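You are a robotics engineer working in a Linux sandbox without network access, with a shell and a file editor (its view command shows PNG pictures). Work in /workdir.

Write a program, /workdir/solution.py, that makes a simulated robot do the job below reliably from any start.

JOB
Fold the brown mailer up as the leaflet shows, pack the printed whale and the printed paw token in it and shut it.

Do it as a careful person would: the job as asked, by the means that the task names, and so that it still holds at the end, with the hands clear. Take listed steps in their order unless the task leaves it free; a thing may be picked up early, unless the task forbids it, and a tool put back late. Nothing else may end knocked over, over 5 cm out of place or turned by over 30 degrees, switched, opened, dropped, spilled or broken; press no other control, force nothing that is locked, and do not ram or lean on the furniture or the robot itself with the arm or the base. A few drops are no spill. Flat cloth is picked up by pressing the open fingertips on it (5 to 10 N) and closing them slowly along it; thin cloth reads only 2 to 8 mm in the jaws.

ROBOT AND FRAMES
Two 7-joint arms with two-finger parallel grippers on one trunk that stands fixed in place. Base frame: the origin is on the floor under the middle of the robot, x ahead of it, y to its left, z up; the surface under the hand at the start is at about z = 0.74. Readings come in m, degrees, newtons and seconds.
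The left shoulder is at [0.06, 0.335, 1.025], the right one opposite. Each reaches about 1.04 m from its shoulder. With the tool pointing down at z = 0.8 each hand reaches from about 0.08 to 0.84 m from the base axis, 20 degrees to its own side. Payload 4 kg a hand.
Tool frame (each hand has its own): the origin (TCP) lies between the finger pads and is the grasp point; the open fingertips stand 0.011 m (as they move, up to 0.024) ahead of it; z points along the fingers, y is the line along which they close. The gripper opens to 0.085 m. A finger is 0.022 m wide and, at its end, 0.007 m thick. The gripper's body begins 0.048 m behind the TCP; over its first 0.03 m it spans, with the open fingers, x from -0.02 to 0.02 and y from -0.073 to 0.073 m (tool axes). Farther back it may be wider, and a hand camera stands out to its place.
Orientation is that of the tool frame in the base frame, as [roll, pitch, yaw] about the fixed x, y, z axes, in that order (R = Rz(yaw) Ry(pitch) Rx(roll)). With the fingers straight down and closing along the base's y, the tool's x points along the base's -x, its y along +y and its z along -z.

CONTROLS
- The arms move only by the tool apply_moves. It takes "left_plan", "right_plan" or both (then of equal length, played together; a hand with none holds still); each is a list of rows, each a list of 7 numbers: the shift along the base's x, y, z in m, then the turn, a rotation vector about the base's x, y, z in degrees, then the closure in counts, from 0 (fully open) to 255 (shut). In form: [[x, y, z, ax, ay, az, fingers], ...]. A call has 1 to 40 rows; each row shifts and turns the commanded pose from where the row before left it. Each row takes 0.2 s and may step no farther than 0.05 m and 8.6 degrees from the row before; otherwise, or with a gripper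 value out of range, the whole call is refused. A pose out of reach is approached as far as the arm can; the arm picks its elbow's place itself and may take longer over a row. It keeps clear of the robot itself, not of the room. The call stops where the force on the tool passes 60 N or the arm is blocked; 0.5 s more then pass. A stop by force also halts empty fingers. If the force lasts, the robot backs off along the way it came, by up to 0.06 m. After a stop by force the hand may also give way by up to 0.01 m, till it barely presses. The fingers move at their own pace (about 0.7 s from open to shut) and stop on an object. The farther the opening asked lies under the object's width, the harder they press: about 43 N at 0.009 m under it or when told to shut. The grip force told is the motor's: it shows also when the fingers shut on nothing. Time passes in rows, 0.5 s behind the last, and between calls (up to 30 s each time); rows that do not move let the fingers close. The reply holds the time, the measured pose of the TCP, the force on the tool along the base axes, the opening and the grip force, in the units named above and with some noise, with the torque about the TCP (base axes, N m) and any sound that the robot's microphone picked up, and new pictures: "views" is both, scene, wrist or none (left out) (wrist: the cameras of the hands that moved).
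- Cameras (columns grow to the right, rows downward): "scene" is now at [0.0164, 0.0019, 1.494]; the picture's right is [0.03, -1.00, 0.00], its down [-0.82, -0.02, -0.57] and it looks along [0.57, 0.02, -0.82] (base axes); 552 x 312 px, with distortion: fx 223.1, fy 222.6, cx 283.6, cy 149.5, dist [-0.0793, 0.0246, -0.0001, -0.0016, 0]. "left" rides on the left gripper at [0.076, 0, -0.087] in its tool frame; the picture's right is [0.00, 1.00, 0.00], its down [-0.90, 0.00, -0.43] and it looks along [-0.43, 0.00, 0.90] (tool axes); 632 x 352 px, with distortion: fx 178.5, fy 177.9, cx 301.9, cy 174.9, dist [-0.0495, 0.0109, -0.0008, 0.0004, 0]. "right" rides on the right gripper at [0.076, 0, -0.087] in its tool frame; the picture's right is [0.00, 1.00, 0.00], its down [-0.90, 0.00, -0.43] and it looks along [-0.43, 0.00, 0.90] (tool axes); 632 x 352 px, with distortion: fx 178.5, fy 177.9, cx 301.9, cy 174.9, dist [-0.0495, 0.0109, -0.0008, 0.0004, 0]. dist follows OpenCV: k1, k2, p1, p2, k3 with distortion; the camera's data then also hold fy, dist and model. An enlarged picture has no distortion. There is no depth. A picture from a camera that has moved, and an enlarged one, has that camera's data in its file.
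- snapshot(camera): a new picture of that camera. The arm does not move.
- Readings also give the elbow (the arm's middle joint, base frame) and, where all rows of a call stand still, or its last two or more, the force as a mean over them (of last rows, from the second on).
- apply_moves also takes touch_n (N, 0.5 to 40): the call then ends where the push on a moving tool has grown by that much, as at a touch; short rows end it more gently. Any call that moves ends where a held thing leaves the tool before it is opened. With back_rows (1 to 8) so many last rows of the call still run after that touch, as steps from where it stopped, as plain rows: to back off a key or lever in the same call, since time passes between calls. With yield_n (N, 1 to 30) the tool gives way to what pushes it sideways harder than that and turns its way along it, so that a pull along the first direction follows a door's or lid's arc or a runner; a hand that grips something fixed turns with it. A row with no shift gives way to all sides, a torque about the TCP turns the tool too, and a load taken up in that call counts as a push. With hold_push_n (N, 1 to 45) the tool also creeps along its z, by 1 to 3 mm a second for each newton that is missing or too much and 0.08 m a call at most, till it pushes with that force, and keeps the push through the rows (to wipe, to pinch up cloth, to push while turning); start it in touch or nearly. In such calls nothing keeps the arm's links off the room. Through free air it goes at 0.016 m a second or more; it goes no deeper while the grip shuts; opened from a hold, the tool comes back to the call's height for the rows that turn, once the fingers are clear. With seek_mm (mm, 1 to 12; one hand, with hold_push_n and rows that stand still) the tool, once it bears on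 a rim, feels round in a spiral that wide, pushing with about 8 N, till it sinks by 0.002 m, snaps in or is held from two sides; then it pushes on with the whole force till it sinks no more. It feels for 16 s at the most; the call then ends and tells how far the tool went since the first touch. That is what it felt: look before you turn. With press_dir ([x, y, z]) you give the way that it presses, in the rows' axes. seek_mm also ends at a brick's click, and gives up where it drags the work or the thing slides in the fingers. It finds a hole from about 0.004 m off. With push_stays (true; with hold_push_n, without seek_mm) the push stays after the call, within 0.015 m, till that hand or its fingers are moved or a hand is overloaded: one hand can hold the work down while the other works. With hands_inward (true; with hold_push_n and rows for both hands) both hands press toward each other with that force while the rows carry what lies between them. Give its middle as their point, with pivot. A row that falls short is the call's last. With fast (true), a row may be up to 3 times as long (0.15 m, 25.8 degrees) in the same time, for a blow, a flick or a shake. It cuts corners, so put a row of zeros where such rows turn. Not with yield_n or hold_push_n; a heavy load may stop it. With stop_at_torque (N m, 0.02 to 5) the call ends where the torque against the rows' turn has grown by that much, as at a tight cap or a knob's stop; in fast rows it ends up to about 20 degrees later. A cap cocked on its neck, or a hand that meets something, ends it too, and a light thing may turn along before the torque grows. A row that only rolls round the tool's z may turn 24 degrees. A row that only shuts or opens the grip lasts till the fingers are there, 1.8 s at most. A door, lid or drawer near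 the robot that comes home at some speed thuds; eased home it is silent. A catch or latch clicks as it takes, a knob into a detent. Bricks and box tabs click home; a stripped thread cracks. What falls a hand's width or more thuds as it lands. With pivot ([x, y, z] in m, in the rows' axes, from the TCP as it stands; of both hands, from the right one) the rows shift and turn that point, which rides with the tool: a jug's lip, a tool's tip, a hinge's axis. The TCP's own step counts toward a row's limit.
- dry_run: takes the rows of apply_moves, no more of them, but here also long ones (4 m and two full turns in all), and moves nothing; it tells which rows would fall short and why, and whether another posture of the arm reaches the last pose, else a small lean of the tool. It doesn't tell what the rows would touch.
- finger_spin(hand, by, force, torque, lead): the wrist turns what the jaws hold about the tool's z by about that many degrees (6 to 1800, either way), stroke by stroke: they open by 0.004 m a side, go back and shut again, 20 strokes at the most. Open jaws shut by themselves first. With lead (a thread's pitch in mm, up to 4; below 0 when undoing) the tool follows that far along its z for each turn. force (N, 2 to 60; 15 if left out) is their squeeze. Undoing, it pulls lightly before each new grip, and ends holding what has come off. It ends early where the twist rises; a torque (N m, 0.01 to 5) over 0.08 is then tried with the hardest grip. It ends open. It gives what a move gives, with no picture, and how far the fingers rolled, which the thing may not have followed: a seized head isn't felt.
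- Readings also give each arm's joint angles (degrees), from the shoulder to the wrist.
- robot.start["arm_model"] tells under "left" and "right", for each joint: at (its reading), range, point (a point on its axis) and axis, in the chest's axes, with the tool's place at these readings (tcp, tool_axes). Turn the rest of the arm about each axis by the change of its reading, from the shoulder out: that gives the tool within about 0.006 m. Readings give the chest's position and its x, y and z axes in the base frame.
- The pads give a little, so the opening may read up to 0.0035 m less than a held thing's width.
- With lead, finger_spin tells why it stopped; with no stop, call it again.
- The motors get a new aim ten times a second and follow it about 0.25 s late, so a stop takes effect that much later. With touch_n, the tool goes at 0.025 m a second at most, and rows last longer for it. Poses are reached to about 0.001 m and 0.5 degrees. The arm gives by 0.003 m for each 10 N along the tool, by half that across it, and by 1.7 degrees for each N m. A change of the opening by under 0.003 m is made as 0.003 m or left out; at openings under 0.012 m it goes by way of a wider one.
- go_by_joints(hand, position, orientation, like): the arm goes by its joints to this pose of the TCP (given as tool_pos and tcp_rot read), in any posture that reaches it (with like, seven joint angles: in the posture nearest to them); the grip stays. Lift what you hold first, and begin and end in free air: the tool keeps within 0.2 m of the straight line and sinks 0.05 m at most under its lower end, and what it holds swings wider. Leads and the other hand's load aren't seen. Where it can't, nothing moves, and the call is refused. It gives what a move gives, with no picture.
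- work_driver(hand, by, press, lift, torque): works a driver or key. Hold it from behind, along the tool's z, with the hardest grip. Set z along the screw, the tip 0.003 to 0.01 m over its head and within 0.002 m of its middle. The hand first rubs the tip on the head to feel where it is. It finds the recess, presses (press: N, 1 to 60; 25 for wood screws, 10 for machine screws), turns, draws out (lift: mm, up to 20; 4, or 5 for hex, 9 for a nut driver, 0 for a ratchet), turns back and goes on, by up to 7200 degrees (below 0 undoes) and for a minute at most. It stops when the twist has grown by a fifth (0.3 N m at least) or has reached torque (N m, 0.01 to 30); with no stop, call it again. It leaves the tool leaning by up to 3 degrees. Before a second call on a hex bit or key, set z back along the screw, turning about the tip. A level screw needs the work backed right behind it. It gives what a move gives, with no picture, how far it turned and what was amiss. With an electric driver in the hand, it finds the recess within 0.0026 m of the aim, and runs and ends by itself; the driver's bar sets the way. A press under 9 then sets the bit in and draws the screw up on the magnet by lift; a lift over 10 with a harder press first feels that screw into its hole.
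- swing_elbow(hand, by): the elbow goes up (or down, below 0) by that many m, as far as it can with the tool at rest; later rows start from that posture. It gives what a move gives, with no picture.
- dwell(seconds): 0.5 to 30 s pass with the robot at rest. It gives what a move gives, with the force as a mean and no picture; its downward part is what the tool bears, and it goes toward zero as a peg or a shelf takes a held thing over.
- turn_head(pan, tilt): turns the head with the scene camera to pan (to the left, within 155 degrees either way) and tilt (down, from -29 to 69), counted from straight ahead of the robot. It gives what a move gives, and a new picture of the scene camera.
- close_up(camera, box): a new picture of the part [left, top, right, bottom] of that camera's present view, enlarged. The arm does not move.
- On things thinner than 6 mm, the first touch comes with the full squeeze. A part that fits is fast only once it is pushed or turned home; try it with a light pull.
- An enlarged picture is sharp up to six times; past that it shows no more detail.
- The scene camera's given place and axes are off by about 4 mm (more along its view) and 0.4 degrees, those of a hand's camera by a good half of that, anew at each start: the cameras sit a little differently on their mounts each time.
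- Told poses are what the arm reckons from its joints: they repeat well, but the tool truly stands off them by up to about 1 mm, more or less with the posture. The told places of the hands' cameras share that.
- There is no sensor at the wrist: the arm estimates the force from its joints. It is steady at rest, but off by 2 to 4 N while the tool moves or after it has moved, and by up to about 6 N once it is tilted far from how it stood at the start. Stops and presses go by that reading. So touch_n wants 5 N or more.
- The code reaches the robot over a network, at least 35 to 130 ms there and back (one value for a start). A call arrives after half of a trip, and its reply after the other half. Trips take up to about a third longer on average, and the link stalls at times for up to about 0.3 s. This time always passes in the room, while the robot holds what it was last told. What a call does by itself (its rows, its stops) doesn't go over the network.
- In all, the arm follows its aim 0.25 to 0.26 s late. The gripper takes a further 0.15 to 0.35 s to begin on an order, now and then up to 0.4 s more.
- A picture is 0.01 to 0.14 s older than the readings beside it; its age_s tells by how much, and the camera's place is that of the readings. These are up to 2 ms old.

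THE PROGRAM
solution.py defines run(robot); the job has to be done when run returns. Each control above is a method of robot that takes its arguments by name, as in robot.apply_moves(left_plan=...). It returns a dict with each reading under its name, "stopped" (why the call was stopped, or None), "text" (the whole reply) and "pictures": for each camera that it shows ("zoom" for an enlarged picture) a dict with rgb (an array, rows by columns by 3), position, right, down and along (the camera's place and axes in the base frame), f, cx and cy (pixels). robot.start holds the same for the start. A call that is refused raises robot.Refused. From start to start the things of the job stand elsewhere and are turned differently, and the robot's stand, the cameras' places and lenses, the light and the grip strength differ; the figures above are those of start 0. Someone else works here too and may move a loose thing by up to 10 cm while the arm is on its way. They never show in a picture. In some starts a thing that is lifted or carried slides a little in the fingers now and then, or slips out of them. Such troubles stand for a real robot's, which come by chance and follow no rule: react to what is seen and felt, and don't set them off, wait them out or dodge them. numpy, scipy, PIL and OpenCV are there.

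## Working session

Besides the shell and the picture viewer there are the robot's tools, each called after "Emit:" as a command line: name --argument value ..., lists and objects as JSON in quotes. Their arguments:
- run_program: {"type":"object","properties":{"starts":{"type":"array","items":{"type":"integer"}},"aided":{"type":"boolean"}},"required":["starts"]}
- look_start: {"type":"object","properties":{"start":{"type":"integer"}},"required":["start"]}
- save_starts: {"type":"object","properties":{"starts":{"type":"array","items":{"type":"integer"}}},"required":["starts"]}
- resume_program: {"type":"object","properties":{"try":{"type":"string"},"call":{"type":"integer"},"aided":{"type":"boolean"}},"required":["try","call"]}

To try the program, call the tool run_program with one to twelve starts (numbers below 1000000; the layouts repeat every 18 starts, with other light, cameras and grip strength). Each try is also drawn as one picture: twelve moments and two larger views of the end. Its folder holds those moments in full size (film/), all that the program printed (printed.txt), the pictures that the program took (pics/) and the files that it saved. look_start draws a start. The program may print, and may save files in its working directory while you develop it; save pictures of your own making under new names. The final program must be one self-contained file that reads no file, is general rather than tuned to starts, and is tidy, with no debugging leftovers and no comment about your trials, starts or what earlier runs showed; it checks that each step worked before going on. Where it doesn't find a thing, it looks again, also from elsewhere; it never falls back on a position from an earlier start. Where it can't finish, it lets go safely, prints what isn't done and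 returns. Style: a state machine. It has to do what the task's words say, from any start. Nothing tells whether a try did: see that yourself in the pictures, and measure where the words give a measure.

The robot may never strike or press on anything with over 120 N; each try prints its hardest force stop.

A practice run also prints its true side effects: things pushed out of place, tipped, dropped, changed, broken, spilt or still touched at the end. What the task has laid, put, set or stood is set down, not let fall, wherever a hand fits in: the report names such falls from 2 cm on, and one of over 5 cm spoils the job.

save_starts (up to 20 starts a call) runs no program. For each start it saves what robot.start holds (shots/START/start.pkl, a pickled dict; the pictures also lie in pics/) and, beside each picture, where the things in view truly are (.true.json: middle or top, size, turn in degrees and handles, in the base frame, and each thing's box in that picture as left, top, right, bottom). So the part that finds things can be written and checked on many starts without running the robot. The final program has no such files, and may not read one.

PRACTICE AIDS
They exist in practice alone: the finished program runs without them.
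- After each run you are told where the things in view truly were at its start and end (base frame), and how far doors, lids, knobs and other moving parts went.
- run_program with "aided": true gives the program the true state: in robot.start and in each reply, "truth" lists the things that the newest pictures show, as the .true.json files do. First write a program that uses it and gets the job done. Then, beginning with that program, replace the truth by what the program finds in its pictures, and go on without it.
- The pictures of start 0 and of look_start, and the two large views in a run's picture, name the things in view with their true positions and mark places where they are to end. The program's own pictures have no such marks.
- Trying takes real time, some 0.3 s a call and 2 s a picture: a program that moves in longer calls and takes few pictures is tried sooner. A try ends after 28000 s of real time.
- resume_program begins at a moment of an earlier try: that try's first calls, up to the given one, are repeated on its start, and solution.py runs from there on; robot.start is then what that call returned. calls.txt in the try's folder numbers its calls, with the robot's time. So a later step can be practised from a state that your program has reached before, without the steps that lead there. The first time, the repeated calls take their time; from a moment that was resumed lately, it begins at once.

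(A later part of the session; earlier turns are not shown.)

```bash
cd /workdir; cat src/e_job.py; cat src/z_hook.py
```

```text
# ----------------------------------------------------------------------------- state machine

OVER_EDGE = 53
EDGE_ROOM = [(-52, 52, -212, 212), (-110, 258, -125, 125), (195, 275, 0, 210)]
BENCH_ROOM = [(-55, 55, -212, 212), (-60, 25, -295, 295), (20, 115, -205, 205)]


class Step(NamedTuple):
    """A state of the job."""
    aim: str
    act: object
    done: object
    hinges: tuple = ()          # the hinges that it works
    outcomes: tuple = ({},)     # the angles that it is likely to leave
    tries: int = 3
    after: object = None        # the slide that must be repeated if the mailer has left its stand


class Job:
    def __init__(self, robot):
        self.link = Link(robot)
        self.hands = {s: Hand(self.link, s) for s in SIDES}
        self.eyes = Eyes(self.link, self.hands)
        self.folder = Folder(self.link, self.hands, self.eyes)
        self.packer = Packer(self.link, self.hands, self.eyes)
        self.stand = None

    def steps(self):
        fold, eyes = self.folder, self.eyes

        def slide(aim, stand, distance, hinges=()):
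            return Step(aim, lambda: fold.slide(stand()), lambda: self.settled(stand(), distance), hinges, tries=8)

        def crease(aim, act, hinges, least, usual, after=None):
            return Step(aim, act, lambda: all(eyes.folds[name] >= least for name in hinges), hinges,
                        (dict.fromkeys(hinges, usual),), after=after)

        def ears(s):
            return crease(f'fold the {SIDES[s]} ears in', lambda: fold.fold_ears(s),
                          [f'{SIDES[s]} {wall} ear' for wall in ('front', 'back')], 78, 95, to_bench)

        def side(s):
            parts = [f'{SIDES[s]} {part}' for part in ('outer', 'top', 'inner')]
            outcomes = [dict(zip(parts, angles)) for angles in ((90, 92, 87), (33, 40, 45), (5, 5, 5))]
            return Step(f'roll the {SIDES[s]} wall over', lambda: fold.roll_side(s),
                        lambda: s in fold.clicked and eyes.folds[parts[0]] > 82, parts[:1], outcomes, 4, to_bench)

        def wing(s):
            return crease(f'fold the {SIDES[s]} wing in', lambda: fold.fold_wing(s), [f'{SIDES[s]} wing'], 88, 94)

        def pack(thing):
            return Step(f'pack the {thing.name}', lambda: self.packer.pack(thing),
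                        lambda: eyes.packed(thing), tries=6)

        to_edge = slide('slide the blank to the edge', self.edge_stand, 4)
        to_bench = slide('slide the mailer back', self.bench_stand, 12, ['back'])
        return [
            Step('find the blank', eyes.survey, lambda: eyes.edge is not None),
            to_edge,
            crease('lift the lid', fold.lift_lid, ['back'], 12, 30, to_edge),
            Step('raise the front wall', fold.raise_front, lambda: eyes.folds['front'] >= 78, ['front'],
                 [{'front': 85, 'floor': 0}, {'front': 85, 'floor': 28}], after=to_edge),
            Step('raise the back wall', fold.raise_back, lambda: eyes.folds['back'] >= 78, ['back'],
                 [{'back': 87, 'floor': 0, 'left back ear': -10, 'right back ear': -10}]),
            to_bench,
            ears(1), ears(-1),
            crease('square the back wall', fold.square_back, ['back'], 83, 88, to_bench),
            side(1), side(-1),
            pack(WHALE), pack(TOKEN),
            crease('crease the tuck flap', fold.fold_tuck, ['tuck'], 45, 60),
            wing(1), wing(-1),
            Step('shut the lid', fold.shut, lambda: eyes.folds['lid'] > 86, ['lid'],
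                 [{'lid': 90, 'tuck': 88}, {'lid': 40, 'tuck': 65}])]

    def choose_stand(self, x, room, sideways):
        """The place at this x that leaves the most room round the mailer and the hands' lanes."""
        others = np.vstack([self.eyes.clutter, *(seen.cover for seen in self.eyes.things.values())])
        _, now, z, _ = self.link.frame

        def merit(y):
            return clearance(Frame(x, y, z).to_local(others), room) - 0.05 * abs(y) + 6 * (y == now)

        return Frame(x, max([*range(-sideways, sideways + 1, 10), np.clip(now, -sideways, sideways)], key=merit), z)

    def edge_stand(self):
        """Turned a little to the left, which brings the lid's corner within the left hand's reach."""
        return self.choose_stand(self.eyes.edge + OVER_EDGE, EDGE_ROOM, 50)._replace(yaw=1)

    def bench_stand(self):
        return self.choose_stand(max(465, self.eyes.edge + 85), BENCH_ROOM, 110)

    def settled(self, goal, distance):
        """Whether the mailer stands at the goal; if so, that is its stand from now on."""
        frame = self.link.frame
        there = abs(frame.x - goal.x) < distance and abs(frame.y - goal.y) < 16 and abs(frame.yaw - goal.yaw) < 2.8
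        self.stand = frame if there else None
        return there

    def displaced(self):
        return self.link.frame.distance(self.stand) > 12 or abs(self.link.frame.yaw) > 9

    def back_off(self):
        """Sets down what is carried, lets go and takes both hands out of the work."""
        for hand in self.hands.values():
            hand.resync()
            with suppress(Trouble):
                if hand.carrying:
                    hand.move(hand.pose.shifted(z=22 - hand.pose.p[2]), step=5, touch_n=7)
            hand.carrying = False
            with suppress(Trouble):
                if hand.read('grip_force') > 5 and hand.width > 0.5:
                    hand.grip(hand.width + 12)
        for hand in self.hands.values():
            if not hand.parked:
                with suppress(Trouble):
                    hand.lift(10, back=60)
                with suppress(Trouble):
                    hand.lift(max(0, 270 - hand.pose.p[2]))
                    hand.move(hand.pose._replace(p=hand.lookout().p + 60 * UP))
                with suppress(Trouble):
                    hand.by_joints(hand.lookout())
                    hand.park()

    def attempt(self, step):
        """Does the step and looks at what came of it. Returns False if the mailer is lost from sight."""
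        try:
            step.act()
        except Trouble as trouble:
            print(f'{step.aim}: {trouble}')
            self.back_off()
        return step.act == self.eyes.survey or self.eyes.follow(step.hinges, step.outcomes)

    def run(self):
        steps = self.steps()
        state, tries, in_sight = 0, [0] * len(steps), True
        while state < len(steps):
            step = steps[state]
            if in_sight and step.done():
                state += 1
            elif not in_sight or tries[state] == step.tries:
                print('Not done:', '; '.join(left.aim for left in steps[state:]))
                return
            elif step.after and self.displaced():
                state = steps.index(step.after)
            else:
                tries[state] += 1
                in_sight = self.attempt(step)
        print('The mailer is folded, packed and shut.')


def run(robot):
    Job(robot).run()


# ===================== development hook
import pickle, os, sys, time, traceback
np.set_printoptions(precision=1, suppress=True, linewidth=220)
NAMES = {'front wall': 'front', 'back wall': 'back', 'lid': 'lid', 'tuck flap': 'tuck'}
for _s in ('left', 'right'):
    for _a, _b in (('front ear', 'front ear'), ('back ear', 'back ear'), ('outer wall', 'outer'), ('wall top', 'top'), ('inner wall', 'inner'), ('lid wing', 'wing')):
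        NAMES[f'{_s} {_a}'] = f'{_s} {_b}'
def _short(n): return ''.join(w[0] for w in n.split()).upper() if ' ' in n else n[:2].upper()
class _Dev:
    def __init__(s): s.T = {}; s.n = 0; s.log = []; s.pics = []; s.step = ''; s.fresh = set()
    def note(s, r):
        s.fresh = set()
        for t in r.get('truth') or []:
            n = t['name'].replace('brown mailer ', ''); s.T[n] = t; s.fresh.add(n)
    def folds(s): return {NAMES[n]: t['now'] for n, t in s.T.items() if n in NAMES}
    def text(s, fresh=True):
        o = ' '.join(f"{_short(NAMES[n])}={s.T[n]['now']:.0f}" for n in NAMES if n in s.T and abs(s.T[n]['now']) >= 1.5 and (n in s.fresh or not fresh))
        m = s.T.get('brown mailer')
        return o + (f" M({m['centre'][0]*1000:.0f},{m['centre'][1]*1000:.0f},{m['centre'][2]*1000:.0f},{m['yaw']+90:.0f},t{m['tilt']})" if m else '')
    def keep(s, tag, cam, pic, link):
        s.pics.append(dict(tag=tag, step=s.step, cam=cam, n=s.n, pic=pic, T=dict(s.T), fresh=set(s.fresh), folds=s.folds(), frame=tuple(link.frame),
                           tools={h: (link.reading[h + '_tool_pos'], link.reading[h + '_tcp_rot'], link.reading[h + '_grip_width']) for h in ('left', 'right')}))
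    def state(s, eyes):
        f = eyes.link.frame; o = f"#{s.n} t{eyes.link.reading['t']:.0f} {s.step[:22]}:"
        if s.T:
            q = s.folds(); m = s.T['brown mailer']; tf = Frame(m['centre'][0] * 1000, m['centre'][1] * 1000, 740, m['yaw'] + 90)
            o += ' ' + s.text(False) + f" | err {(np.array(f) - tf)[[0, 1, 3]]} " + ' '.join(f"{_short(n)}{eyes.folds[n] - a:+.0f}" for n, a in q.items() if abs(eyes.folds[n] - a) > 4)
            if OPT.get('truth'):
                if f.distance(tf) > 2.5 or abs(f.yaw - tf.yaw) > 1.5: eyes.link.frame = tf
                eyes.folds.update(q)
            for th, n in ((WHALE, 'printed whale'), (TOKEN, 'printed paw token')):
                if n not in s.T: continue
                t = s.T[n]; p = np.array([t['centre'][0] * 1000, t['centre'][1] * 1000, 740])
                if th is WHALE: p[:2] -= 15 * np.array(cs(t['yaw']))
                e = np.linalg.norm(eyes.things[th].place - p) if th in eyes.things else 0 if th in eyes.stowed else 999
                if e > 8: o += f' {th.name}!{e:.0f}'
                if 'pack' in s.step: o += f" {n[8]}{tf.to_local(np.array(t['centre']) * 1000).round()}y{t['yaw']:.0f}t{t['tilt']}"
                if OPT.get('truth') and e > 8 and th in eyes.things: eyes.things[th] = eyes.things[th]._replace(place=p)
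        else:
            o += ' ' + ' '.join(f"{_short(n)}={a:.0f}" for n, a in eyes.folds.items() if abs(a) > 4) + f" M{np.array(f)[[0, 1, 3]].round()}"
        o = re.sub(r' +', ' ', o + f" fit{DEV.fit:.2f}"); s.log.append(o); s.out(o)
    def out(s, text):
        if OPT.get('print', 1): print(text)
    def save(s):
        open('log.txt', 'w').write('\n'.join(s.log) + '\n')
        for r in s.pics:
            r['pic'] = {**r['pic'], 'rgb': cv2.imencode('.jpg', r['pic']['rgb'], [cv2.IMWRITE_JPEG_QUALITY, 98, cv2.IMWRITE_JPEG_SAMPLING_FACTOR, cv2.IMWRITE_JPEG_SAMPLING_FACTOR_444])[1]}
        pickle.dump(s.pics, open('pics.pkl', 'wb'))
DEV = _Dev()
_call = Link.call
def _logged(self, control, **a):
    r = _call(self, control, **a); DEV.n += 1; DEV.note(r)
    fr = sys._getframe(1); names = []
    while fr and len(names) < 3:
        if fr.f_code.co_name not in ('move', 'call', '<lambda>', 'run', '_logged', '_run', 'act'): names.append(f'{fr.f_code.co_name}:{fr.f_lineno}')
        fr = fr.f_back
    line = f"#{DEV.n} t{r.get('t', 0):.0f} {'<'.join(names[:2])}"
    for h in ('left', 'right'):
        if h + '_plan' in a or a.get('hand') == h:
            p = self.frame.to_local(np.array(r[h + '_tool_pos']) * 1000)
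            line += f" {h[0].upper()}{p.round()} F{np.round(r[h + '_force'])} w{r[h + '_grip_width']*1000:.1f} J{np.round(r[h + '_joint angles']).astype(int)}"
    known = ('t:', 'left_', 'right_', 'chest', 'head', 'truth', 'stops so far')
    if control not in ('close_up', 'snapshot'):
        extra = [l[:170] for l in r['text'].split('\n') if l and not l.startswith(known) and 'joints allow' not in l]
        if extra: line += ' || ' + ' / '.join(extra).replace('the force on the tool changed by as much as was asked; the commanded pose now lies on the row', 'touch')
    DEV.log.append(re.sub(r' +', ' ', line + ' > ' + DEV.text()))
    return r
Link.call = _logged
_view = Eyes.view
def _kept(self, camera, picture, centre):
    DEV.keep(sys._getframe(3).f_code.co_name, camera, picture, self.link); DEV.pics[-1].update(mount=self.mounts[camera], belief=dict(self.folds), centre=np.array(centre), edge=self.edge)
    return _view(self, camera, picture, centre)
Eyes.view = _kept
_fit = fit_mailer
def fit_mailer(*a):
    r = _fit(*a); DEV.fit = max(DEV.fit, r.agreement); return r
DEV.fit = 0
_look = Eyes.look
def _looked(self, *a):
    n = len(DEV.pics); DEV.fit = -1
    try: _look(self, *a)
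    finally: DEV.pics[n]['creases'] = a; DEV.state(self)
Eyes.look = _looked
_agr = agreement
_confirm = Eyes.confirm
def _confirmed(self, hand):
    global agreement
    got = []
    def agreement(*a): got.append(_agr(*a)); return got[-1]
    try: _confirm(self, hand)
    finally:
        agreement = _agr
        if got: DEV.log.append(f'still {DEV.step} {hand.name} {got[0].mean():.2f} {got[0].mean() - max(g.mean() for g in got[1:]):.2f}')
Eyes.confirm = _confirmed
_survey = Eyes.survey
def _surveyed(self):
    _survey(self); DEV.state(self); DEV.out(f'edge {self.edge:.1f} z {self.link.frame.z:.1f}')
Eyes.survey = _surveyed
_steps = Job.steps
def _named(self):
    def wrap_(st):
        def act():
            DEV.step = st.aim; DEV.log.append('== ' + st.aim); st.act()
        if st.aim.startswith('find'): DEV.step = st.aim; return st
        return st._replace(act=act, tries=min(st.tries, OPT.get('tries', 9)) if st.aim[:4] not in ('slid', 'pack') else st.tries)
    raw = _steps(self); out = [wrap_(st) for st in raw]
    out = [st._replace(after=out[raw.index(st.after)] if st.after and not OPT.get('first') else None) for st in out]
    return out[OPT.get('first', 0):OPT.get('last')]
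Job.steps = _named
def run(robot):
    DEV.note(robot.start); t0 = time.time()
    try:
        job = Job(robot)
        if 'setup' in OPT: OPT['setup'](job)
        job.run()
    except Exception: print(traceback.format_exc()[-900:])
    finally: DEV.save(); print(f'real {time.time() - t0:.0f}s')
OPT = {}
def resumed(first, last=None, mounts=None, edge=381, folds=None):
    """continue the state machine in a resumed try"""
    def setup(job):
        e, link = job.eyes, job.link
        for cam in ('scene', 'left', 'right'):
            e.wide[cam] = link.call('snapshot', camera=cam)['pictures'][cam], e.tool_pose(cam)
        m = DEV.T['brown mailer']; link.frame = Frame(m['centre'][0] * 1000, m['centre'][1] * 1000, 740, m['yaw'] + 90)
        e.folds.update(folds or {}); e.folds.update(DEV.folds()); e.edge = edge
        if mounts: e.mounts = {k: np.array(v) for k, v in mounts.items()}
        e.look((), ({},))
        for h in job.hands.values(): h.parked = True
    _init = Link.__init__
    def init(self, robot):
        _init(self, robot); self.reading.setdefault('pictures', {})
        if 'left_tool_pos' not in self.reading: self.reading.update(robot.dwell(seconds=0.5))
        self.reading['pictures'] = {}
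    Link.__init__ = init
    OPT.update(first=first, last=last, setup=setup)

def experiment(fn, **kw):
    """resume, then run fn(job, show) alone"""
    resumed(99, **kw); first = OPT['setup']
    def setup(job):
        first(job)
        def show(tag, hand, *names):
            q = DEV.folds(); m = DEV.T['brown mailer']
            print(re.sub(r' +', ' ', f"{tag} {job.link.frame.to_local(hand.measured().p)} F{np.round(hand.read('force'))} w{hand.width:.1f} g{hand.read('grip_force'):.0f} " + ' '.join(f'{q[n]:.1f}' for n in names) + f" S{sum(q[n] for n in names):.1f} z{m['centre'][2]*1000:.0f} c{job.link.clicks}"))
        fn(job, show)
    OPT['setup'] = setup
```

```bash
cd /workdir; cat src/a_geo.py src/b_arms.py
```

```text
"""Folds the flat brown mailer, packs the whale and the paw token in it and shuts it.

Lengths are in mm and angles in degrees. Work poses are given in the mailer's frame: the origin
lies on the table under the middle of the floor panel, u points to the lid, v to the left, z up.
"""
import re
from contextlib import suppress
from functools import lru_cache
from typing import NamedTuple

import cv2
import numpy as np
from scipy.optimize import least_squares
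from scipy.spatial.transform import Rotation


class Trouble(Exception):
    """A step went wrong; the state machine backs off, looks and tries again."""


# ---------------------------------------------------------------------------------- geometry

UP = np.array([0.0, 0.0, 1.0])


def unit(v):
    return np.asarray(v, float) / np.linalg.norm(v)


def cs(angle):
    return np.cos(np.radians(angle)), np.sin(np.radians(angle))


def wrap(angle):
    return (angle + 180) % 360 - 180


def rotation(axis, angle):
    return Rotation.from_rotvec(unit(axis) * angle, degrees=True).as_matrix()


def turn_between(start, end):
    """The rotation vector that takes one orientation to the other."""
    return Rotation.from_matrix(end @ start.T).as_rotvec(degrees=True)


def blend(start, end, share):
    return Rotation.from_rotvec(turn_between(start, end) * share, degrees=True).as_matrix() @ start


class Pose(NamedTuple):
    """Place and axes of a TCP, and the opening of its fingers."""
    p: np.ndarray
    R: np.ndarray
    gap: float = 0

    def shifted(self, u=0, v=0, z=0, back=0):
        return self._replace(p=self.p + (u, v, z) - back * self.R[:, 2])

    def opened(self, gap):
        return self._replace(gap=gap)

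    def turned(self, axis, angle, pivot):
        turn = rotation(axis, angle)
        return Pose(turn @ (self.p - pivot) + pivot, turn @ self.R, self.gap)


class Frame(NamedTuple):
    """A level frame on the table, given in the robot's base frame."""
    x: float
    y: float
    z: float
    yaw: float = 0

    def to_base(self, points):
        return np.asarray(points, float) @ rotation(UP, self.yaw).T + self[:3]

    def to_local(self, points):
        return (np.asarray(points, float) - self[:3]) @ rotation(UP, self.yaw)

    def pose_to_base(self, pose):
        return Pose(self.to_base(pose.p), rotation(UP, self.yaw) @ pose.R, pose.gap)

    def pose_to_local(self, pose):
        return Pose(self.to_local(pose.p), rotation(UP, -self.yaw) @ pose.R, pose.gap)

    def distance(self, other):
        return np.hypot(self.x - other.x, self.y - other.y)


# ------------------------------------------------------------------------------------ mailer

CARD = 3.0
WALL_TOP = 62.4
SIDES = {1: 'left', -1: 'right'}


class Panel(NamedTuple):
    """A convex piece of the flat blank, hinged to its parent. The floor may tip up on its back edge."""
    parent: str
    hinge: tuple
    outward: tuple
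    outline: np.ndarray


def lay_out_blank():
    panels = {}

    def add(name, parent, hinge, outward, outline):
        panels[name] = Panel(parent, hinge, outward, np.array(outline, float))

    def mirrored(half):
        return half + [(u, -v) for u, v in half[::-1]]

    add('floor', '', (49, 0), (-1, 0), mirrored([(-49, 83), (49, 83)]))
    add('front', 'floor', (-49, 0), (-1, 0), mirrored([(-49, 80), (-107.8, 80)]))
    add('back', 'floor', (49, 0), (1, 0), mirrored([(49, 80), (108, 80)]))
    add('lid', 'back', (108, 0), (1, 0), mirrored([(108, 72), (202.5, 72)]))
    add('tuck', 'lid', (202.5, 0), (1, 0), mirrored([(202.5, 67), (236, 67), (249.3, 61.3), (255.2, 48)]))
    ear = [(52, 80), (106, 80), (104.6, 99), (90.4, 124.6), (56, 124.6), (52, 120)]
    for s, side in SIDES.items():
        for name, parent, hinge, outline in (
                ('front ear', 'front', 80, [(-u, v) for u, v in ear]),
                ('back ear', 'back', 80, ear),
                ('outer', 'floor', 83, [(-50.3, 83), (50.3, 83), (50.3, 142.4), (-50.3, 142.4)]),
                ('top', f'{side} outer', 142.4, [(-46.4, 142.4), (46.4, 142.4), (46.4, 149), (-46.4, 149)]),
                ('inner', f'{side} top', 149, [(-46.4, 149), (46.4, 149), (43, 206.3), (-43, 206.3)]),
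                ('wing', 'lid', 72, [(110, 72), (196.5, 72), (178.5, 121.7), (149.5, 121.7),
                                     (124.3, 100.5), (114.8, 87)])):
            add(f'{side} {name}', parent, (0, s * hinge), (0, s), [(u, s * v) for u, v in outline])
    return panels


PANELS = lay_out_blank()
FLAT = dict.fromkeys(PANELS, 0.0)
TRAY = {**FLAT, 'front': 90, 'back': 89,
        **{f'{side} {name}': 90 for side in SIDES.values()
           for name in ('front ear', 'back ear', 'outer', 'top', 'inner')}}


def placed(name, folds):
    """Turn and shift that take a point of the flat blank to its place on the folded panel."""
    if not name:
        return np.eye(3), np.zeros(3)
    panel = PANELS[name]
    R, t = placed(panel.parent, folds)
    hinge = np.array([*panel.hinge, CARD / 2])
    fold = rotation((panel.outward[1], -panel.outward[0], 0), folds.get(name, 0))
    return R @ fold, t + R @ (hinge - fold @ hinge)


def outer_face(name, folds, u, v):
    R, t = placed(name, folds)
    return R @ (u, v, 0) + t


def outside(outline, points):
    """How far points lie outside a convex outline; below zero inside."""
    along = np.roll(outline, -1, 0) - outline
    normals = along[:, ::-1] * (1, -1) / np.linalg.norm(along, axis=1)[:, None]
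    normals *= -np.sign(((outline.mean(0) - outline) * normals).sum())
    return (points[:, :2] @ normals.T - (outline * normals).sum(1)).max(1)


# ----------------------------------------------------------------------------------- fingers

FULL_GAP = 85.3


def tool_axes(z, x):
    z = unit(z)
    x = unit(np.asarray(x, float) - z * (z @ x))
    return np.column_stack([x, np.cross(z, x), z])


def from_front(slope=90, yaw=0):
    """Fingers pointing ahead and down by the slope, the camera on the robot's side."""
    return rotation(UP, yaw) @ tool_axes((cs(slope)[0], 0, -cs(slope)[1]), (-1, 0, 0))


def from_side(s, slope, skew=0):
    """Fingers pointing in from side s and down by the slope, the camera on top."""
    return rotation(UP, s * (90 + skew)) @ from_front(180 - slope)


def edgewise(s, slope):
    """Fingers pointing in from side s and down by the slope, one finger above the other."""
    return tool_axes((0, -s * cs(slope)[0], -cs(slope)[1]), (-1, 0, 0))


def finger_length(gap):
    """How far the fingertips stand ahead of the TCP."""
    return np.sqrt(56.4 ** 2 - (gap / 2 - 5.5) ** 2) - 31.9


def tips_at(point, R, gap=0, aside=0):
    """The pose whose fingertips have their middle (or a point aside of it) at the point."""
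    return Pose(np.asarray(point, float) - R @ (0, aside, finger_length(gap)), R, gap)


@lru_cache(maxsize=None)
def finger_skin(gap):
    """Points on the pads and on the ribs behind them, in tool axes."""
    def block(*spans):
        axes = [np.linspace(low, high, int(high - low) + 1) for low, high in spans]
        points = np.stack(np.meshgrid(*axes), -1).reshape(-1, 3)
        return points[((points == points.min(0)) | (points == points.max(0))).any(1)]

    rib = block((-7, 7), (7, 9.3), (-42, -5.2))
    rib[:, 1] -= 0.094 * (rib[:, 2] + 5.2)
    finger = np.vstack([block((-11, 11), (0, 7), (-37.5, 0)), rib]) + (0, gap / 2, finger_length(gap))
    return np.vstack([finger, finger * (1, -1, 1)])


def resting(pose, height=CARD):
    """The pose raised or lowered till the fingers' lowest point is at this height."""
    lowest = (finger_skin(round(pose.gap)) @ pose.R[2]).min() + pose.p[2]
    return pose.shifted(z=height - lowest)


def pushing(name, folds, u, v, R, gap=0, finger=0):
    """The pose whose fingertips (or one finger, +1 or -1) touch a panel's outer face at u, v."""
    panel_axes, origin = placed(name, folds)
    pose = tips_at(outer_face(name, folds, u, v), R, gap, finger * (gap / 2 + 3.5))
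    skin = finger_skin(round(gap))
    skin = (skin[skin[:, 1] * finger >= 0] @ R.T + pose.p - origin) @ panel_axes
    depth = skin[outside(PANELS[name].outline, skin) <= 0, 2].max()
    return pose._replace(p=pose.p - depth * panel_axes[:, 2])


# -------------------------------------------------------------------------------------- arms

class Link:
    """The calls to the robot, its last readings and the frame that poses are given in."""

    def __init__(self, robot):
        self.robot = robot
        self.reading = dict(robot.start)
        self.frame = Frame(450, 0, 740)
        self.clicks = 0

    def call(self, control, **arguments):
        try:
            reply = getattr(self.robot, control)(**arguments)
        except self.robot.Refused as refusal:
            raise Trouble(f'{control} was refused: {refusal}') from None
        self.reading.update(reply)
        self.clicks += bool(re.search('heard:.*click', reply['text']))
        return reply

    def wait(self, seconds):
        self.call('dwell', seconds=seconds)


class Hand:
    """One arm: turns poses into rows and keeps track of the pose that it was last told."""

    PARK_JOINTS = [-70, 65, -75, 100, 5, 62, 95]

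    def __init__(self, link, side):
        self.link, self.side, self.name = link, side, SIDES[side]
        self.aim = self.measured()
        self.carrying = self.parked = False

    def read(self, what):
        return self.link.reading[f'{self.name}_{what}']

    @property
    def width(self):
        return self.read('grip_width') * 1000

    @property
    def pose(self):
        return self.link.frame.pose_to_local(self.aim)

    def measured(self):
        R = Rotation.from_euler('xyz', self.read('tcp_rot'), degrees=True).as_matrix()
        return Pose(np.array(self.read('tool_pos')) * 1000, R, self.width)

    def within_reach(self, point):
        """The nearest point at this height (base frame) that the hand reaches with ease from above."""
        shoulder = np.array([60, 335 * self.side, point[2]])
        return shoulder + (point - shoulder) * min(1, 650 / np.linalg.norm(point - shoulder))

    def resync(self):
        self.aim = self.measured().opened(self.aim.gap)

    def track(self, targets, step, turn):
        """The poses, one a row, that lead in straight lines through the targets."""
        poses, start = [], self.aim
        for end in targets:
            rows = max(np.linalg.norm(end.p - start.p) / step,
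                       np.linalg.norm(turn_between(start.R, end.R)) / turn)
            rows = max(1, int(np.ceil(rows - 1e-6)))
            poses += [Pose(start.p + (end.p - start.p) * k / rows, blend(start.R, end.R, k / rows),
                           end.gap) for k in range(1, rows + 1)]
            start = end
        return poses

    def move(self, *poses, step=40, turn=8, still=0, **options):
        """Goes through the poses and stays for some rows. Returns True if a touch ended it."""
        targets = [self.link.frame.pose_to_base(pose) for pose in poses]
        track = self.track(targets + targets[-1:] * still, step, turn)
        self.parked = False
        while track:
            rows = [[*((end.p - start.p) / 1000).tolist(), *turn_between(start.R, end.R).tolist(),
                     float(np.clip(255 * (1 - end.gap / FULL_GAP), 0, 255))]
                    for start, end in zip([self.aim] + track, track[:40])]
            reply = self.link.call('apply_moves', **{f'{self.name}_plan': rows}, **options)
            stop = reply['stopped'] or ''
            row = re.search(r'in row (\d+)', stop)
            short = re.search(r'row (\d+).*short by ([\d.]+) m and ([\d.]+) degrees', reply['text'])
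            done = int((row or short)[1]) if row or short else len(rows)
            self.aim = track[done - 1]
            if stop or short or 'hold_push_n' in options:
                self.resync()
            if short and (float(short[2]) > 0.015 or float(short[3]) > 5):
                raise Trouble(f'the {self.name} hand cannot reach its pose')
            if self.carrying and (self.width < 10 or 'held thing left' in stop):
                self.link.wait(1)
                if self.width < 10:
                    self.carrying = False
                    raise Trouble(f'the thing slipped out of the {self.name} hand')
            if 'as much as was asked' in stop:
                return True
            # Loose card that springs off a finger reads as a lost grip, and is no reason to stop.
            if stop and 'held thing left' not in stop:
                raise Trouble(stop)
            track = self.track(track[done - bool(stop):], 48, 8.4)
        return False

    def grip(self, gap, still=3):
        self.move(self.pose.opened(gap), still=still)

    def lift(self, height, back=0):
        """Goes off the work into free air, where the measured pose is the told one again."""
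        self.move(self.pose.shifted(z=height, back=back), step=12, still=1)
        self.resync()

    def feel_down(self, pose, depth=10):
        """Lowers the hand till it touches, at most by the depth below the pose."""
        self.move(pose.shifted(z=6), still=1)
        return self.move(pose.shifted(z=-depth), step=2, touch_n=6)

    def press(self, force, rows=6, **options):
        self.move(self.pose, still=rows, hold_push_n=force, press_dir=[0, 0, -1], **options)

    def hold_down(self, pose, force=35):
        """Pins the mailer to the table; the push stays till this hand moves again."""
        if not self.feel_down(pose):
            raise Trouble(f'the {self.name} hand finds nothing to hold down')
        self.press(force, push_stays=True)

    def by_joints(self, pose):
        pose = self.link.frame.pose_to_base(pose)
        angles = Rotation.from_matrix(pose.R).as_euler('xyz', degrees=True)
        self.link.call('go_by_joints', hand=self.name, position=(pose.p / 1000).tolist(),
                       orientation=angles.tolist(), like=self.PARK_JOINTS)
        self.resync()

    def lookout(self):
        """The pose beside the mailer from which the hand's camera sees all of it."""
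        frame = self.link.frame
        level = Frame(np.clip(frame.x, 380, 560), np.clip(frame.y, -130, 130), frame.z)
        pose = tips_at((0, self.side * 300, 200), from_side(self.side, 32), 60)
        return frame.pose_to_local(level.pose_to_base(pose))

    def park(self, *via):
        self.move(*via, self.lookout(), still=2)
        self.resync()
        self.parked = True
```

```bash
cd /workdir; cat src/c3_eyes.py src/c2_fit.py; ls runs | tail -8
```

```text
# -------------------------------------------------------------------------------------- eyes

HEAD_POSES = ((0, 56), (13, 52), (-13, 60))


class Eyes:
    """What is known of the mailer, the table and the things, and the looks that find it out."""

    def __init__(self, link, hands):
        self.link, self.hands = link, hands
        self.mounts = {camera: np.zeros(6) for camera in ('scene', *SIDES.values())}
        self.wide = {camera: (picture, self.tool_pose(camera))
                     for camera, picture in link.reading['pictures'].items()}
        self.folds = dict(FLAT)
        self.things = {}
        self.stowed = set()
        self.mirages = []
        self.clutter = np.zeros((0, 3))
        self.edge = None
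        self.surveys = 0
        self.doubted = Frame(0, 0, 0)

    def tool_pose(self, camera):
        for hand in self.hands.values():
            if hand.name == camera:
                return hand.measured()
        return Pose(np.zeros(3), np.eye(3))

    def view(self, camera, picture, centre):
        view = View(camera, picture, self.mounts[camera], self.edge or 0)
        view.balance(table_grid(Frame(*centre[:2], self.link.frame.z), (-60, 260), (-400, 400), 16).reshape(-1, 3))
        return view

    def turn_head(self, pan, tilt):
        picture = self.link.call('turn_head', pan=pan, tilt=tilt)['pictures']['scene']
        self.wide['scene'] = picture, self.tool_pose('scene')

    def take(self, camera, centre, control, **arguments):
        """A new view. If it is overexposed, the camera gets time to adapt."""
        for _ in range(3):
            pictures = self.link.call(control, camera=camera, **arguments)['pictures']
            view = self.view(camera, pictures['zoom' if control == 'close_up' else camera], centre)
            if GREY * view.exposure[0] < 205:
                break
            self.link.wait(1)
        return view

    def snapshot(self, camera, centre):
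        return self.take(camera, centre, 'snapshot')

    def close_up(self, camera, centre, half_width):
        """An enlarged picture of what lies round the centre."""
        picture, then = self.wide[camera]
        now = self.tool_pose(camera)
        lens = View(camera, picture, self.mounts[camera])
        point = then.R @ now.R.T @ (centre - now.p) + then.p
        size = np.array(lens.rgb.shape[1::-1])
        half = size * min(0.5, half_width * picture['f'] / np.linalg.norm(point - lens.origin) / size[0])
        middle = np.clip(lens.project(point), half, size - half)
        box = np.concatenate([middle - half, middle + half]).astype(int).tolist()
        return self.take(camera, centre, 'close_up', box=box)

    def three_views(self, flat):
        """The mailer from the head and from both parked hands."""
        centre = self.link.frame.to_base((60, 0, 10) if flat else (10, 0, 75))
        return [self.close_up(camera, centre, half_width * (1.35 if flat else 1))
                for camera, half_width in (('scene', 250), ('left', 310), ('right', 310))]

    def overview(self):
        return self.close_up('scene', np.array([540, 0, self.link.frame.z]), 600)

    def survey(self):
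        """Finds the flat blank, the table's edge and the things, and calibrates the cameras."""
        self.turn_head(*HEAD_POSES[self.surveys % 3])
        self.surveys += 1
        self.link.frame = Frame(430, 0, self.link.frame.z)
        for hand in self.hands.values():
            hand.by_joints(hand.lookout().shifted(0, 70 * hand.side, 30))
        overview = self.overview()
        score, blank = search_mailer(overview, Frame(520, 0, self.link.frame.z), FLAT, 280, range(-180, 180, 4))
        if score < 0.4:
            raise Trouble('the blank is not in sight')

        # Each hand looks from two opposite sides, which tells its camera's error from the blank's place.
        self.link.frame, views = Frame(*blank[:3]), []
        for hand in self.hands.values():
            above = self.link.frame.to_local(hand.within_reach(blank.to_base((55, 0, 170))))
            for yaws in ((0,), (90, 180)):
                hand.move(*[tips_at(above, from_front(90, hand.side * yaw), 85) for yaw in yaws], still=2)
                views.append(self.snapshot(hand.name, blank))
            hand.park()
        views += self.three_views(flat=True)
        frame, mounts = calibrate(views, blank)
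        edges = [find_table_edge(view, frame) for view in views[-2:]]
        fits = [agreement([view], frame, FLAT).mean() for view in views]
        if min(fits if self.surveys == 1 else fits[-3:]) < -0.2 or np.median(fits) < 0.3:
            raise Trouble('the views of the blank do not agree')
        if None in edges or abs(edges[0] - edges[1]) > 6:
            raise Trouble("the table's edge is not in sight")
        self.link.frame, self.mounts, self.edge = frame, mounts, np.mean(edges)
        overview.set_mount(mounts['scene'])
        self.find_things(overview)
        if len(self.things) < len(FINDERS):
            self.search_table()

    def look(self, hinges, outcomes):
        """Fits the mailer to new views, starting from the folds that the last step may have left."""
        straight = {name: 0 for name in ('lid', 'tuck', 'left wing', 'right wing') if abs(self.folds[name]) < 20}
        guesses = [{**self.folds, **straight, **outcome} for outcome in outcomes]
        views = self.three_views(flat=guesses[0]['back'] < 50)
        overview = self.overview()
        best = fit_mailer(views, self.link.frame, guesses, hinges)
        for span, turn in ((130, 20), (250, 180)):
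            if best.agreement < 0.45:
                found = self.link.frame
                for _ in range(2):
                    found = search_mailer(overview, found, best.folds, span, found.yaw + np.arange(-turn, turn, 4))[1]
                best = max(best, fit_mailer(views, found, guesses, hinges), key=lambda fit: fit.agreement)
        self.link.frame = best.frame._replace(yaw=wrap(best.frame.yaw))
        if best.agreement < 0.3:
            raise Trouble('the mailer cannot be made out')
        self.folds = best.folds
        self.find_things(overview)

    def follow(self, hinges, outcomes):
        """Looks till the mailer is made out, if need be from elsewhere and with more hinges in doubt."""
        for head in HEAD_POSES[1:] + HEAD_POSES[:1] + (None,):
            with suppress(Trouble):
                self.look(hinges, outcomes)
                return True
            hinges = list(dict.fromkeys([*hinges, 'back', 'lid']))
            if head:
                self.turn_head(*head)
                for hand in self.hands.values():
                    with suppress(Trouble):
                        hand.park()
        return False

    def table_only(self, view):
        """Paints the mailer out of the view."""
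        for index in range(len(PANELS)):
            view.blot(OUTLINE.located(self.link.frame, self.folds, OUTLINE.panel == index))
        return view

    def find_things(self, view):
        """Looks for the things on the whole table, and maps what else stands there."""
        grid = table_grid(Frame(self.edge, 0, self.link.frame.z), (4, 470), (-580, 580), 2)
        self.table_only(view)
        for cover in self.mirages:
            view.blot(cover + THING_HEIGHT / 2 * UP)
        for thing in FINDERS:
            seen = find_on_table(thing, view, grid)
            if seen:
                self.things[thing] = seen
        grid = grid[2::2, ::2]
        colours = view.colours(view.project(grid))
        hidden = OUTLINE.shadow(view, self.link.frame, self.folds, grid).astype(np.uint8)
        warm = (warmth(colours) > 0.1) & (colours.mean(-1) > 30) & ~cv2.dilate(hidden, np.ones((7, 7))).astype(bool)
        self.clutter = grid[cv2.morphologyEx(warm.astype(np.uint8), cv2.MORPH_OPEN, np.ones((3, 3))) > 0]
        if TOKEN in self.things:
            self.clutter = self.clutter[np.linalg.norm(self.clutter - self.things[TOKEN].place, axis=1) > 42]

    def confirm(self, watcher):
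        """Checks that a parked hand's camera shows the mailer where it was last seen, rather than beside."""
        frame = self.link.frame
        if not watcher.parked or frame.distance(self.doubted) < 5:
            return
        view = self.snapshot(watcher.name, frame)
        here, *beside = (agreement([view], Frame(*frame.to_base(shift), frame.yaw), self.folds, 3).mean()
                         for shift in ((0, 0, 0), (18, 0, 0), (-18, 0, 0), (0, 18, 0), (0, -18, 0)))
        if here < max(beside) + 0.08:
            self.doubted = frame
            raise Trouble('the mailer has been moved')

    def search_table(self):
        """Looks for the things again with the hands out of the way and the head turned."""
        self.mirages.clear()
        for hand in self.hands.values():
            with suppress(Trouble):
                hand.move(hand.lookout().shifted(-30, 110 * hand.side, 45), still=2)
        for head in HEAD_POSES[::-1]:
            self.turn_head(*head)
            self.find_things(self.overview())
        for hand in self.hands.values():
            hand.park()

    def find_from_hand(self, thing, hand):
        """Looks closely round the place where the thing is thought to lie."""
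        before = self.things.pop(thing)
        view = self.table_only(self.snapshot(hand.name, before.place))
        seen = FINDERS[thing](view, table_grid(Frame(*before.place), (-150, 150), (-150, 150), 1))
        if not seen:
            self.mirages.append(before.cover)
            raise Trouble(f'the {thing.name} is not under the hand')
        self.things[thing] = seen
        return seen

    def find_in_tray(self, thing, hand):
        view = self.snapshot(hand.name, self.link.frame)
        grid = table_grid(Frame(*self.link.frame[:3]), (-60, 60), (-85, 85), 1)
        return FINDERS[thing](view, grid + CARD * UP) is not None

    def note_stowed(self, thing):
        self.stowed.add(thing)
        self.things.pop(thing, None)

    def packed(self, thing):
        """Whether the thing was put in the tray and has not shown on the table since."""
        return thing in self.stowed and thing not in self.things


def refine(views, frame, folds, hinges, reaches):
    """Moves the mailer and turns these hinges till its contours lie on the edges in the views."""
    guess = values = np.array([frame.x, frame.y, frame.yaw, *(folds[name] for name in hinges)])
    spread = np.array([30, 30, 10] + [4] * len(hinges))

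    def state(x):
        return Frame(x[0], x[1], frame.z, x[2]), {**folds, **dict(zip(hinges, x[3:]))}

    for reach in reaches:
        matches = [match_edges(view, *state(values), reach) for view in views]
        matches = [(*match[:3], match[3] * min(1, 3 / reach)) for match in matches]
        values = least_squares(lambda x: np.concatenate([
            0.6 * edge_errors(views, matches, *state(x)), (x - guess) / spread]), values, max_nfev=6).x
    return state(values)


def agreement(views, frame, folds, reach=2.5):
    """For each contour point in view, from -1 to 1, whether the pictures show an edge there."""
    marks = [np.zeros(0)]
    for view in views:
        contour = OUTLINE.seen(view, frame, folds)
        if len(contour.chosen):
            steps, strength = edge_strength(view, contour, reach)
            shown = np.clip(strength / np.where(contour.free, 0.15, 0.1)[:, None], 0, 1)
            best = (shown * (1 - 0.4 * (steps / reach) ** 2)).max(1)
            marks.append((2 * best - 1) * np.where(contour.free, 1, 0.5))
    return np.concatenate(marks)


def scan_hinge(views, frame, folds, name):
    """The angle of one hinge that the views bear out best; the present one where they show nothing."""
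    free = name.endswith(('ear', 'wing', 'tuck', 'front', 'back'))
    angles = np.arange(-9, 125 if free else 94, 1.5 if name in ('back', 'lid') else 3)
    marks = [agreement(views, frame, {**folds, name: angle}) for angle in angles]
    # Close to the rim the lid's edges double those of the walls, so there their number must not count.
    scores = np.array([500 * mark.mean() if name == 'lid' else mark.sum() for mark in marks])
    return float(angles[np.argmax(scores - 0.03 * np.abs(angles - folds[name]))])


def latched(folds):
    """The folds that the standing side walls hold fast."""
    sides = tuple(side for side in SIDES.values() if folds[f'{side} outer'] > 82)
    return {name: angle for name, angle in TRAY.items()
            if angle and sides and name.startswith((*sides, 'front'))}


class Fit(NamedTuple):
    agreement: float
    frame: Frame
    folds: dict


def fit_mailer(views, frame, guesses, hinges):
    """The mailer's state as it is found from a rough frame and the best of the guessed folds."""
    frame, _ = refine(views, frame, guesses[0], [], (12, 6))
    guesses = [dict(guess) for guess in guesses]
    for folds in guesses:
        for name in hinges:
            folds[name] = scan_hinge(views, frame, folds, name)
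    folds = max(guesses, key=lambda guess: agreement(views, frame, guess).sum())
    fast = {'floor': folds['floor'], **latched(folds)}
    frame, folds = refine(views, frame, {**folds, **fast}, [name for name in folds if name not in fast], (8, 5, 3))
    return Fit(agreement(views, frame, folds).mean(), frame, folds)


def find_table_edge(view, frame):
    """The x at which the table ends in front of the flat blank, or None."""
    grid = table_grid(Frame(*frame[:3]), (-260, -50), (-200, 200), 1)
    pixels = view.project(grid)
    colours = view.colours(pixels)
    hidden = cv2.dilate(OUTLINE.shadow(view, frame, FLAT, grid).astype(np.uint8), np.ones((13, 13))) > 0
    change = np.linalg.norm(colours[4:] - colours[:-4], axis=-1) / (colours[4:].mean(-1) + 15)
    on_table = (np.abs(warmth(colours[4:])) < 0.08) & view.within(pixels[:-4], 2) & ~hidden[4:]
    profile = (np.minimum(change, 0.6) * on_table).mean(1)
    if profile.max() < 0.1:
        return None
    rise = np.flatnonzero(profile > 0.6 * profile.max())[-1]
    row = max(0, rise - 5) + change[max(0, rise - 5):rise + 3].mean(1).argmax()
    return float(grid[row + 2, 0, 0])


# ------------------------------------------------------------------------------------ things

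THING_HEIGHT = 16


class Thing(NamedTuple):
    """A thing to be packed: its width in the jaws and where the TCP sets it down in the tray."""
    name: str
    width: float
    slot: tuple


class Seen(NamedTuple):
    """Where a thing is to be gripped, the way that its tail points, and the table that it covers."""
    place: np.ndarray
    yaw: float
    cover: np.ndarray


WHALE = Thing('whale', 34, (-12, 28))
TOKEN = Thing('token', 46, (-5, -26))


def find_whale(view, grid):
    """The blue patch of the right size. Its footprint is blue at its foot and at its top."""
    step = grid[1, 0, 0] - grid[0, 0, 0]
    foot, top = (warmth(view.colours(view.project(grid + height * UP))) < -0.1 for height in (1, THING_HEIGHT - 1))
    blue = cv2.morphologyEx((foot & top).astype(np.uint8), cv2.MORPH_CLOSE, np.ones((3, 3)))
    _, labels, boxes, _ = cv2.connectedComponentsWithStats(blue)
    areas = boxes[:, cv2.CC_STAT_AREA] * step ** 2
    fitting = (areas > 500) & (areas < 2800) & (boxes[:, 2:4].max(1) * step < 105)
    if not fitting.any():
        return None
    cover = grid[labels == np.argmin(np.where(fitting, np.abs(areas - 1600), np.inf))]
    middle = cover.mean(0)
    axis = np.linalg.svd(cover - middle, full_matrices=False)[2][0]
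    axis *= np.sign((((cover - middle) @ axis) ** 3).sum())
    belly = cover[np.abs((cover - middle) @ axis + 8) < 11].mean(0)
    return Seen(belly, np.degrees(np.arctan2(axis[1], axis[0])) - 7, cover)


def round_patches(mask, step):
    """The filled hull of each patch of the token's size and shape that lies wholly in the mask."""
    mask = cv2.morphologyEx(mask.astype(np.uint8), cv2.MORPH_OPEN, np.ones((3, 3)))
    for contour in cv2.findContours(mask, cv2.RETR_LIST, cv2.CHAIN_APPROX_NONE)[0]:
        hull = cv2.convexHull(contour)
        narrow, wide = step * np.sort(cv2.minAreaRect(hull)[1])
        area = cv2.contourArea(hull)
        whole = contour.min() > 0 and (contour.max((0, 1)) < np.array(mask.shape[::-1]) - 1).all()
        if (whole and 34 < narrow < 60 and wide < 74 and cv2.contourArea(contour) > 0.4 * area
                and 4 * np.pi * area > 0.86 * cv2.arcLength(hull, True) ** 2):
            yield cv2.fillConvexPoly(np.zeros_like(mask), hull, 1) > 0


def find_token(view, grid):
    """The round patch that is redder than card. On the table warmth outlines it, next to card redness."""
    rgb = view.colours(view.project(grid + THING_HEIGHT / 2 * UP))
    warm, red = warmth(rgb), (rgb[..., 0] - 2 * rgb[..., 1] + rgb[..., 2]) / (rgb.sum(-1) + 20)
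    unburnt = rgb[..., 0] * view.exposure[0] < WHITE
    for least_warmth, least_red in ((0.09, -1), (0.14, 0), (0.14, 0.1), (0.14, 0.16), (0.14, 0.22)):
        for patch in round_patches((warm > least_warmth) & (red > least_red * warm), grid[1, 0, 0] - grid[0, 0, 0]):
            if warm[patch].mean() > 0.11 and (red - 0.13 * warm)[patch & unburnt].sum() >= 0:
                return Seen(grid[patch].mean(0), 0, grid[patch])
    return None


FINDERS = {WHALE: find_whale, TOKEN: find_token}


def find_on_table(thing, view, grid):
    """The first find that has bare table round it, and so is no part of the room beyond."""
    ring = 60 * np.array([(*cs(angle), 0) for angle in range(0, 360, 10)])
    for _ in range(4):
        seen = FINDERS[thing](view, grid)
        if not seen:
            break
        colours = view.colours(view.project(seen.place + ring)[None])
        if ((np.abs(warmth(colours)) < 0.09) & (colours.mean(-1) > 0.4 * GREY)).mean() > 0.5:
            return seen
        view.blot(seen.cover + THING_HEIGHT / 2 * UP)
    return None


061_start34
062_start25
062_start26
062_start28
062_start45
063_start25
063_start26
063_start45
```

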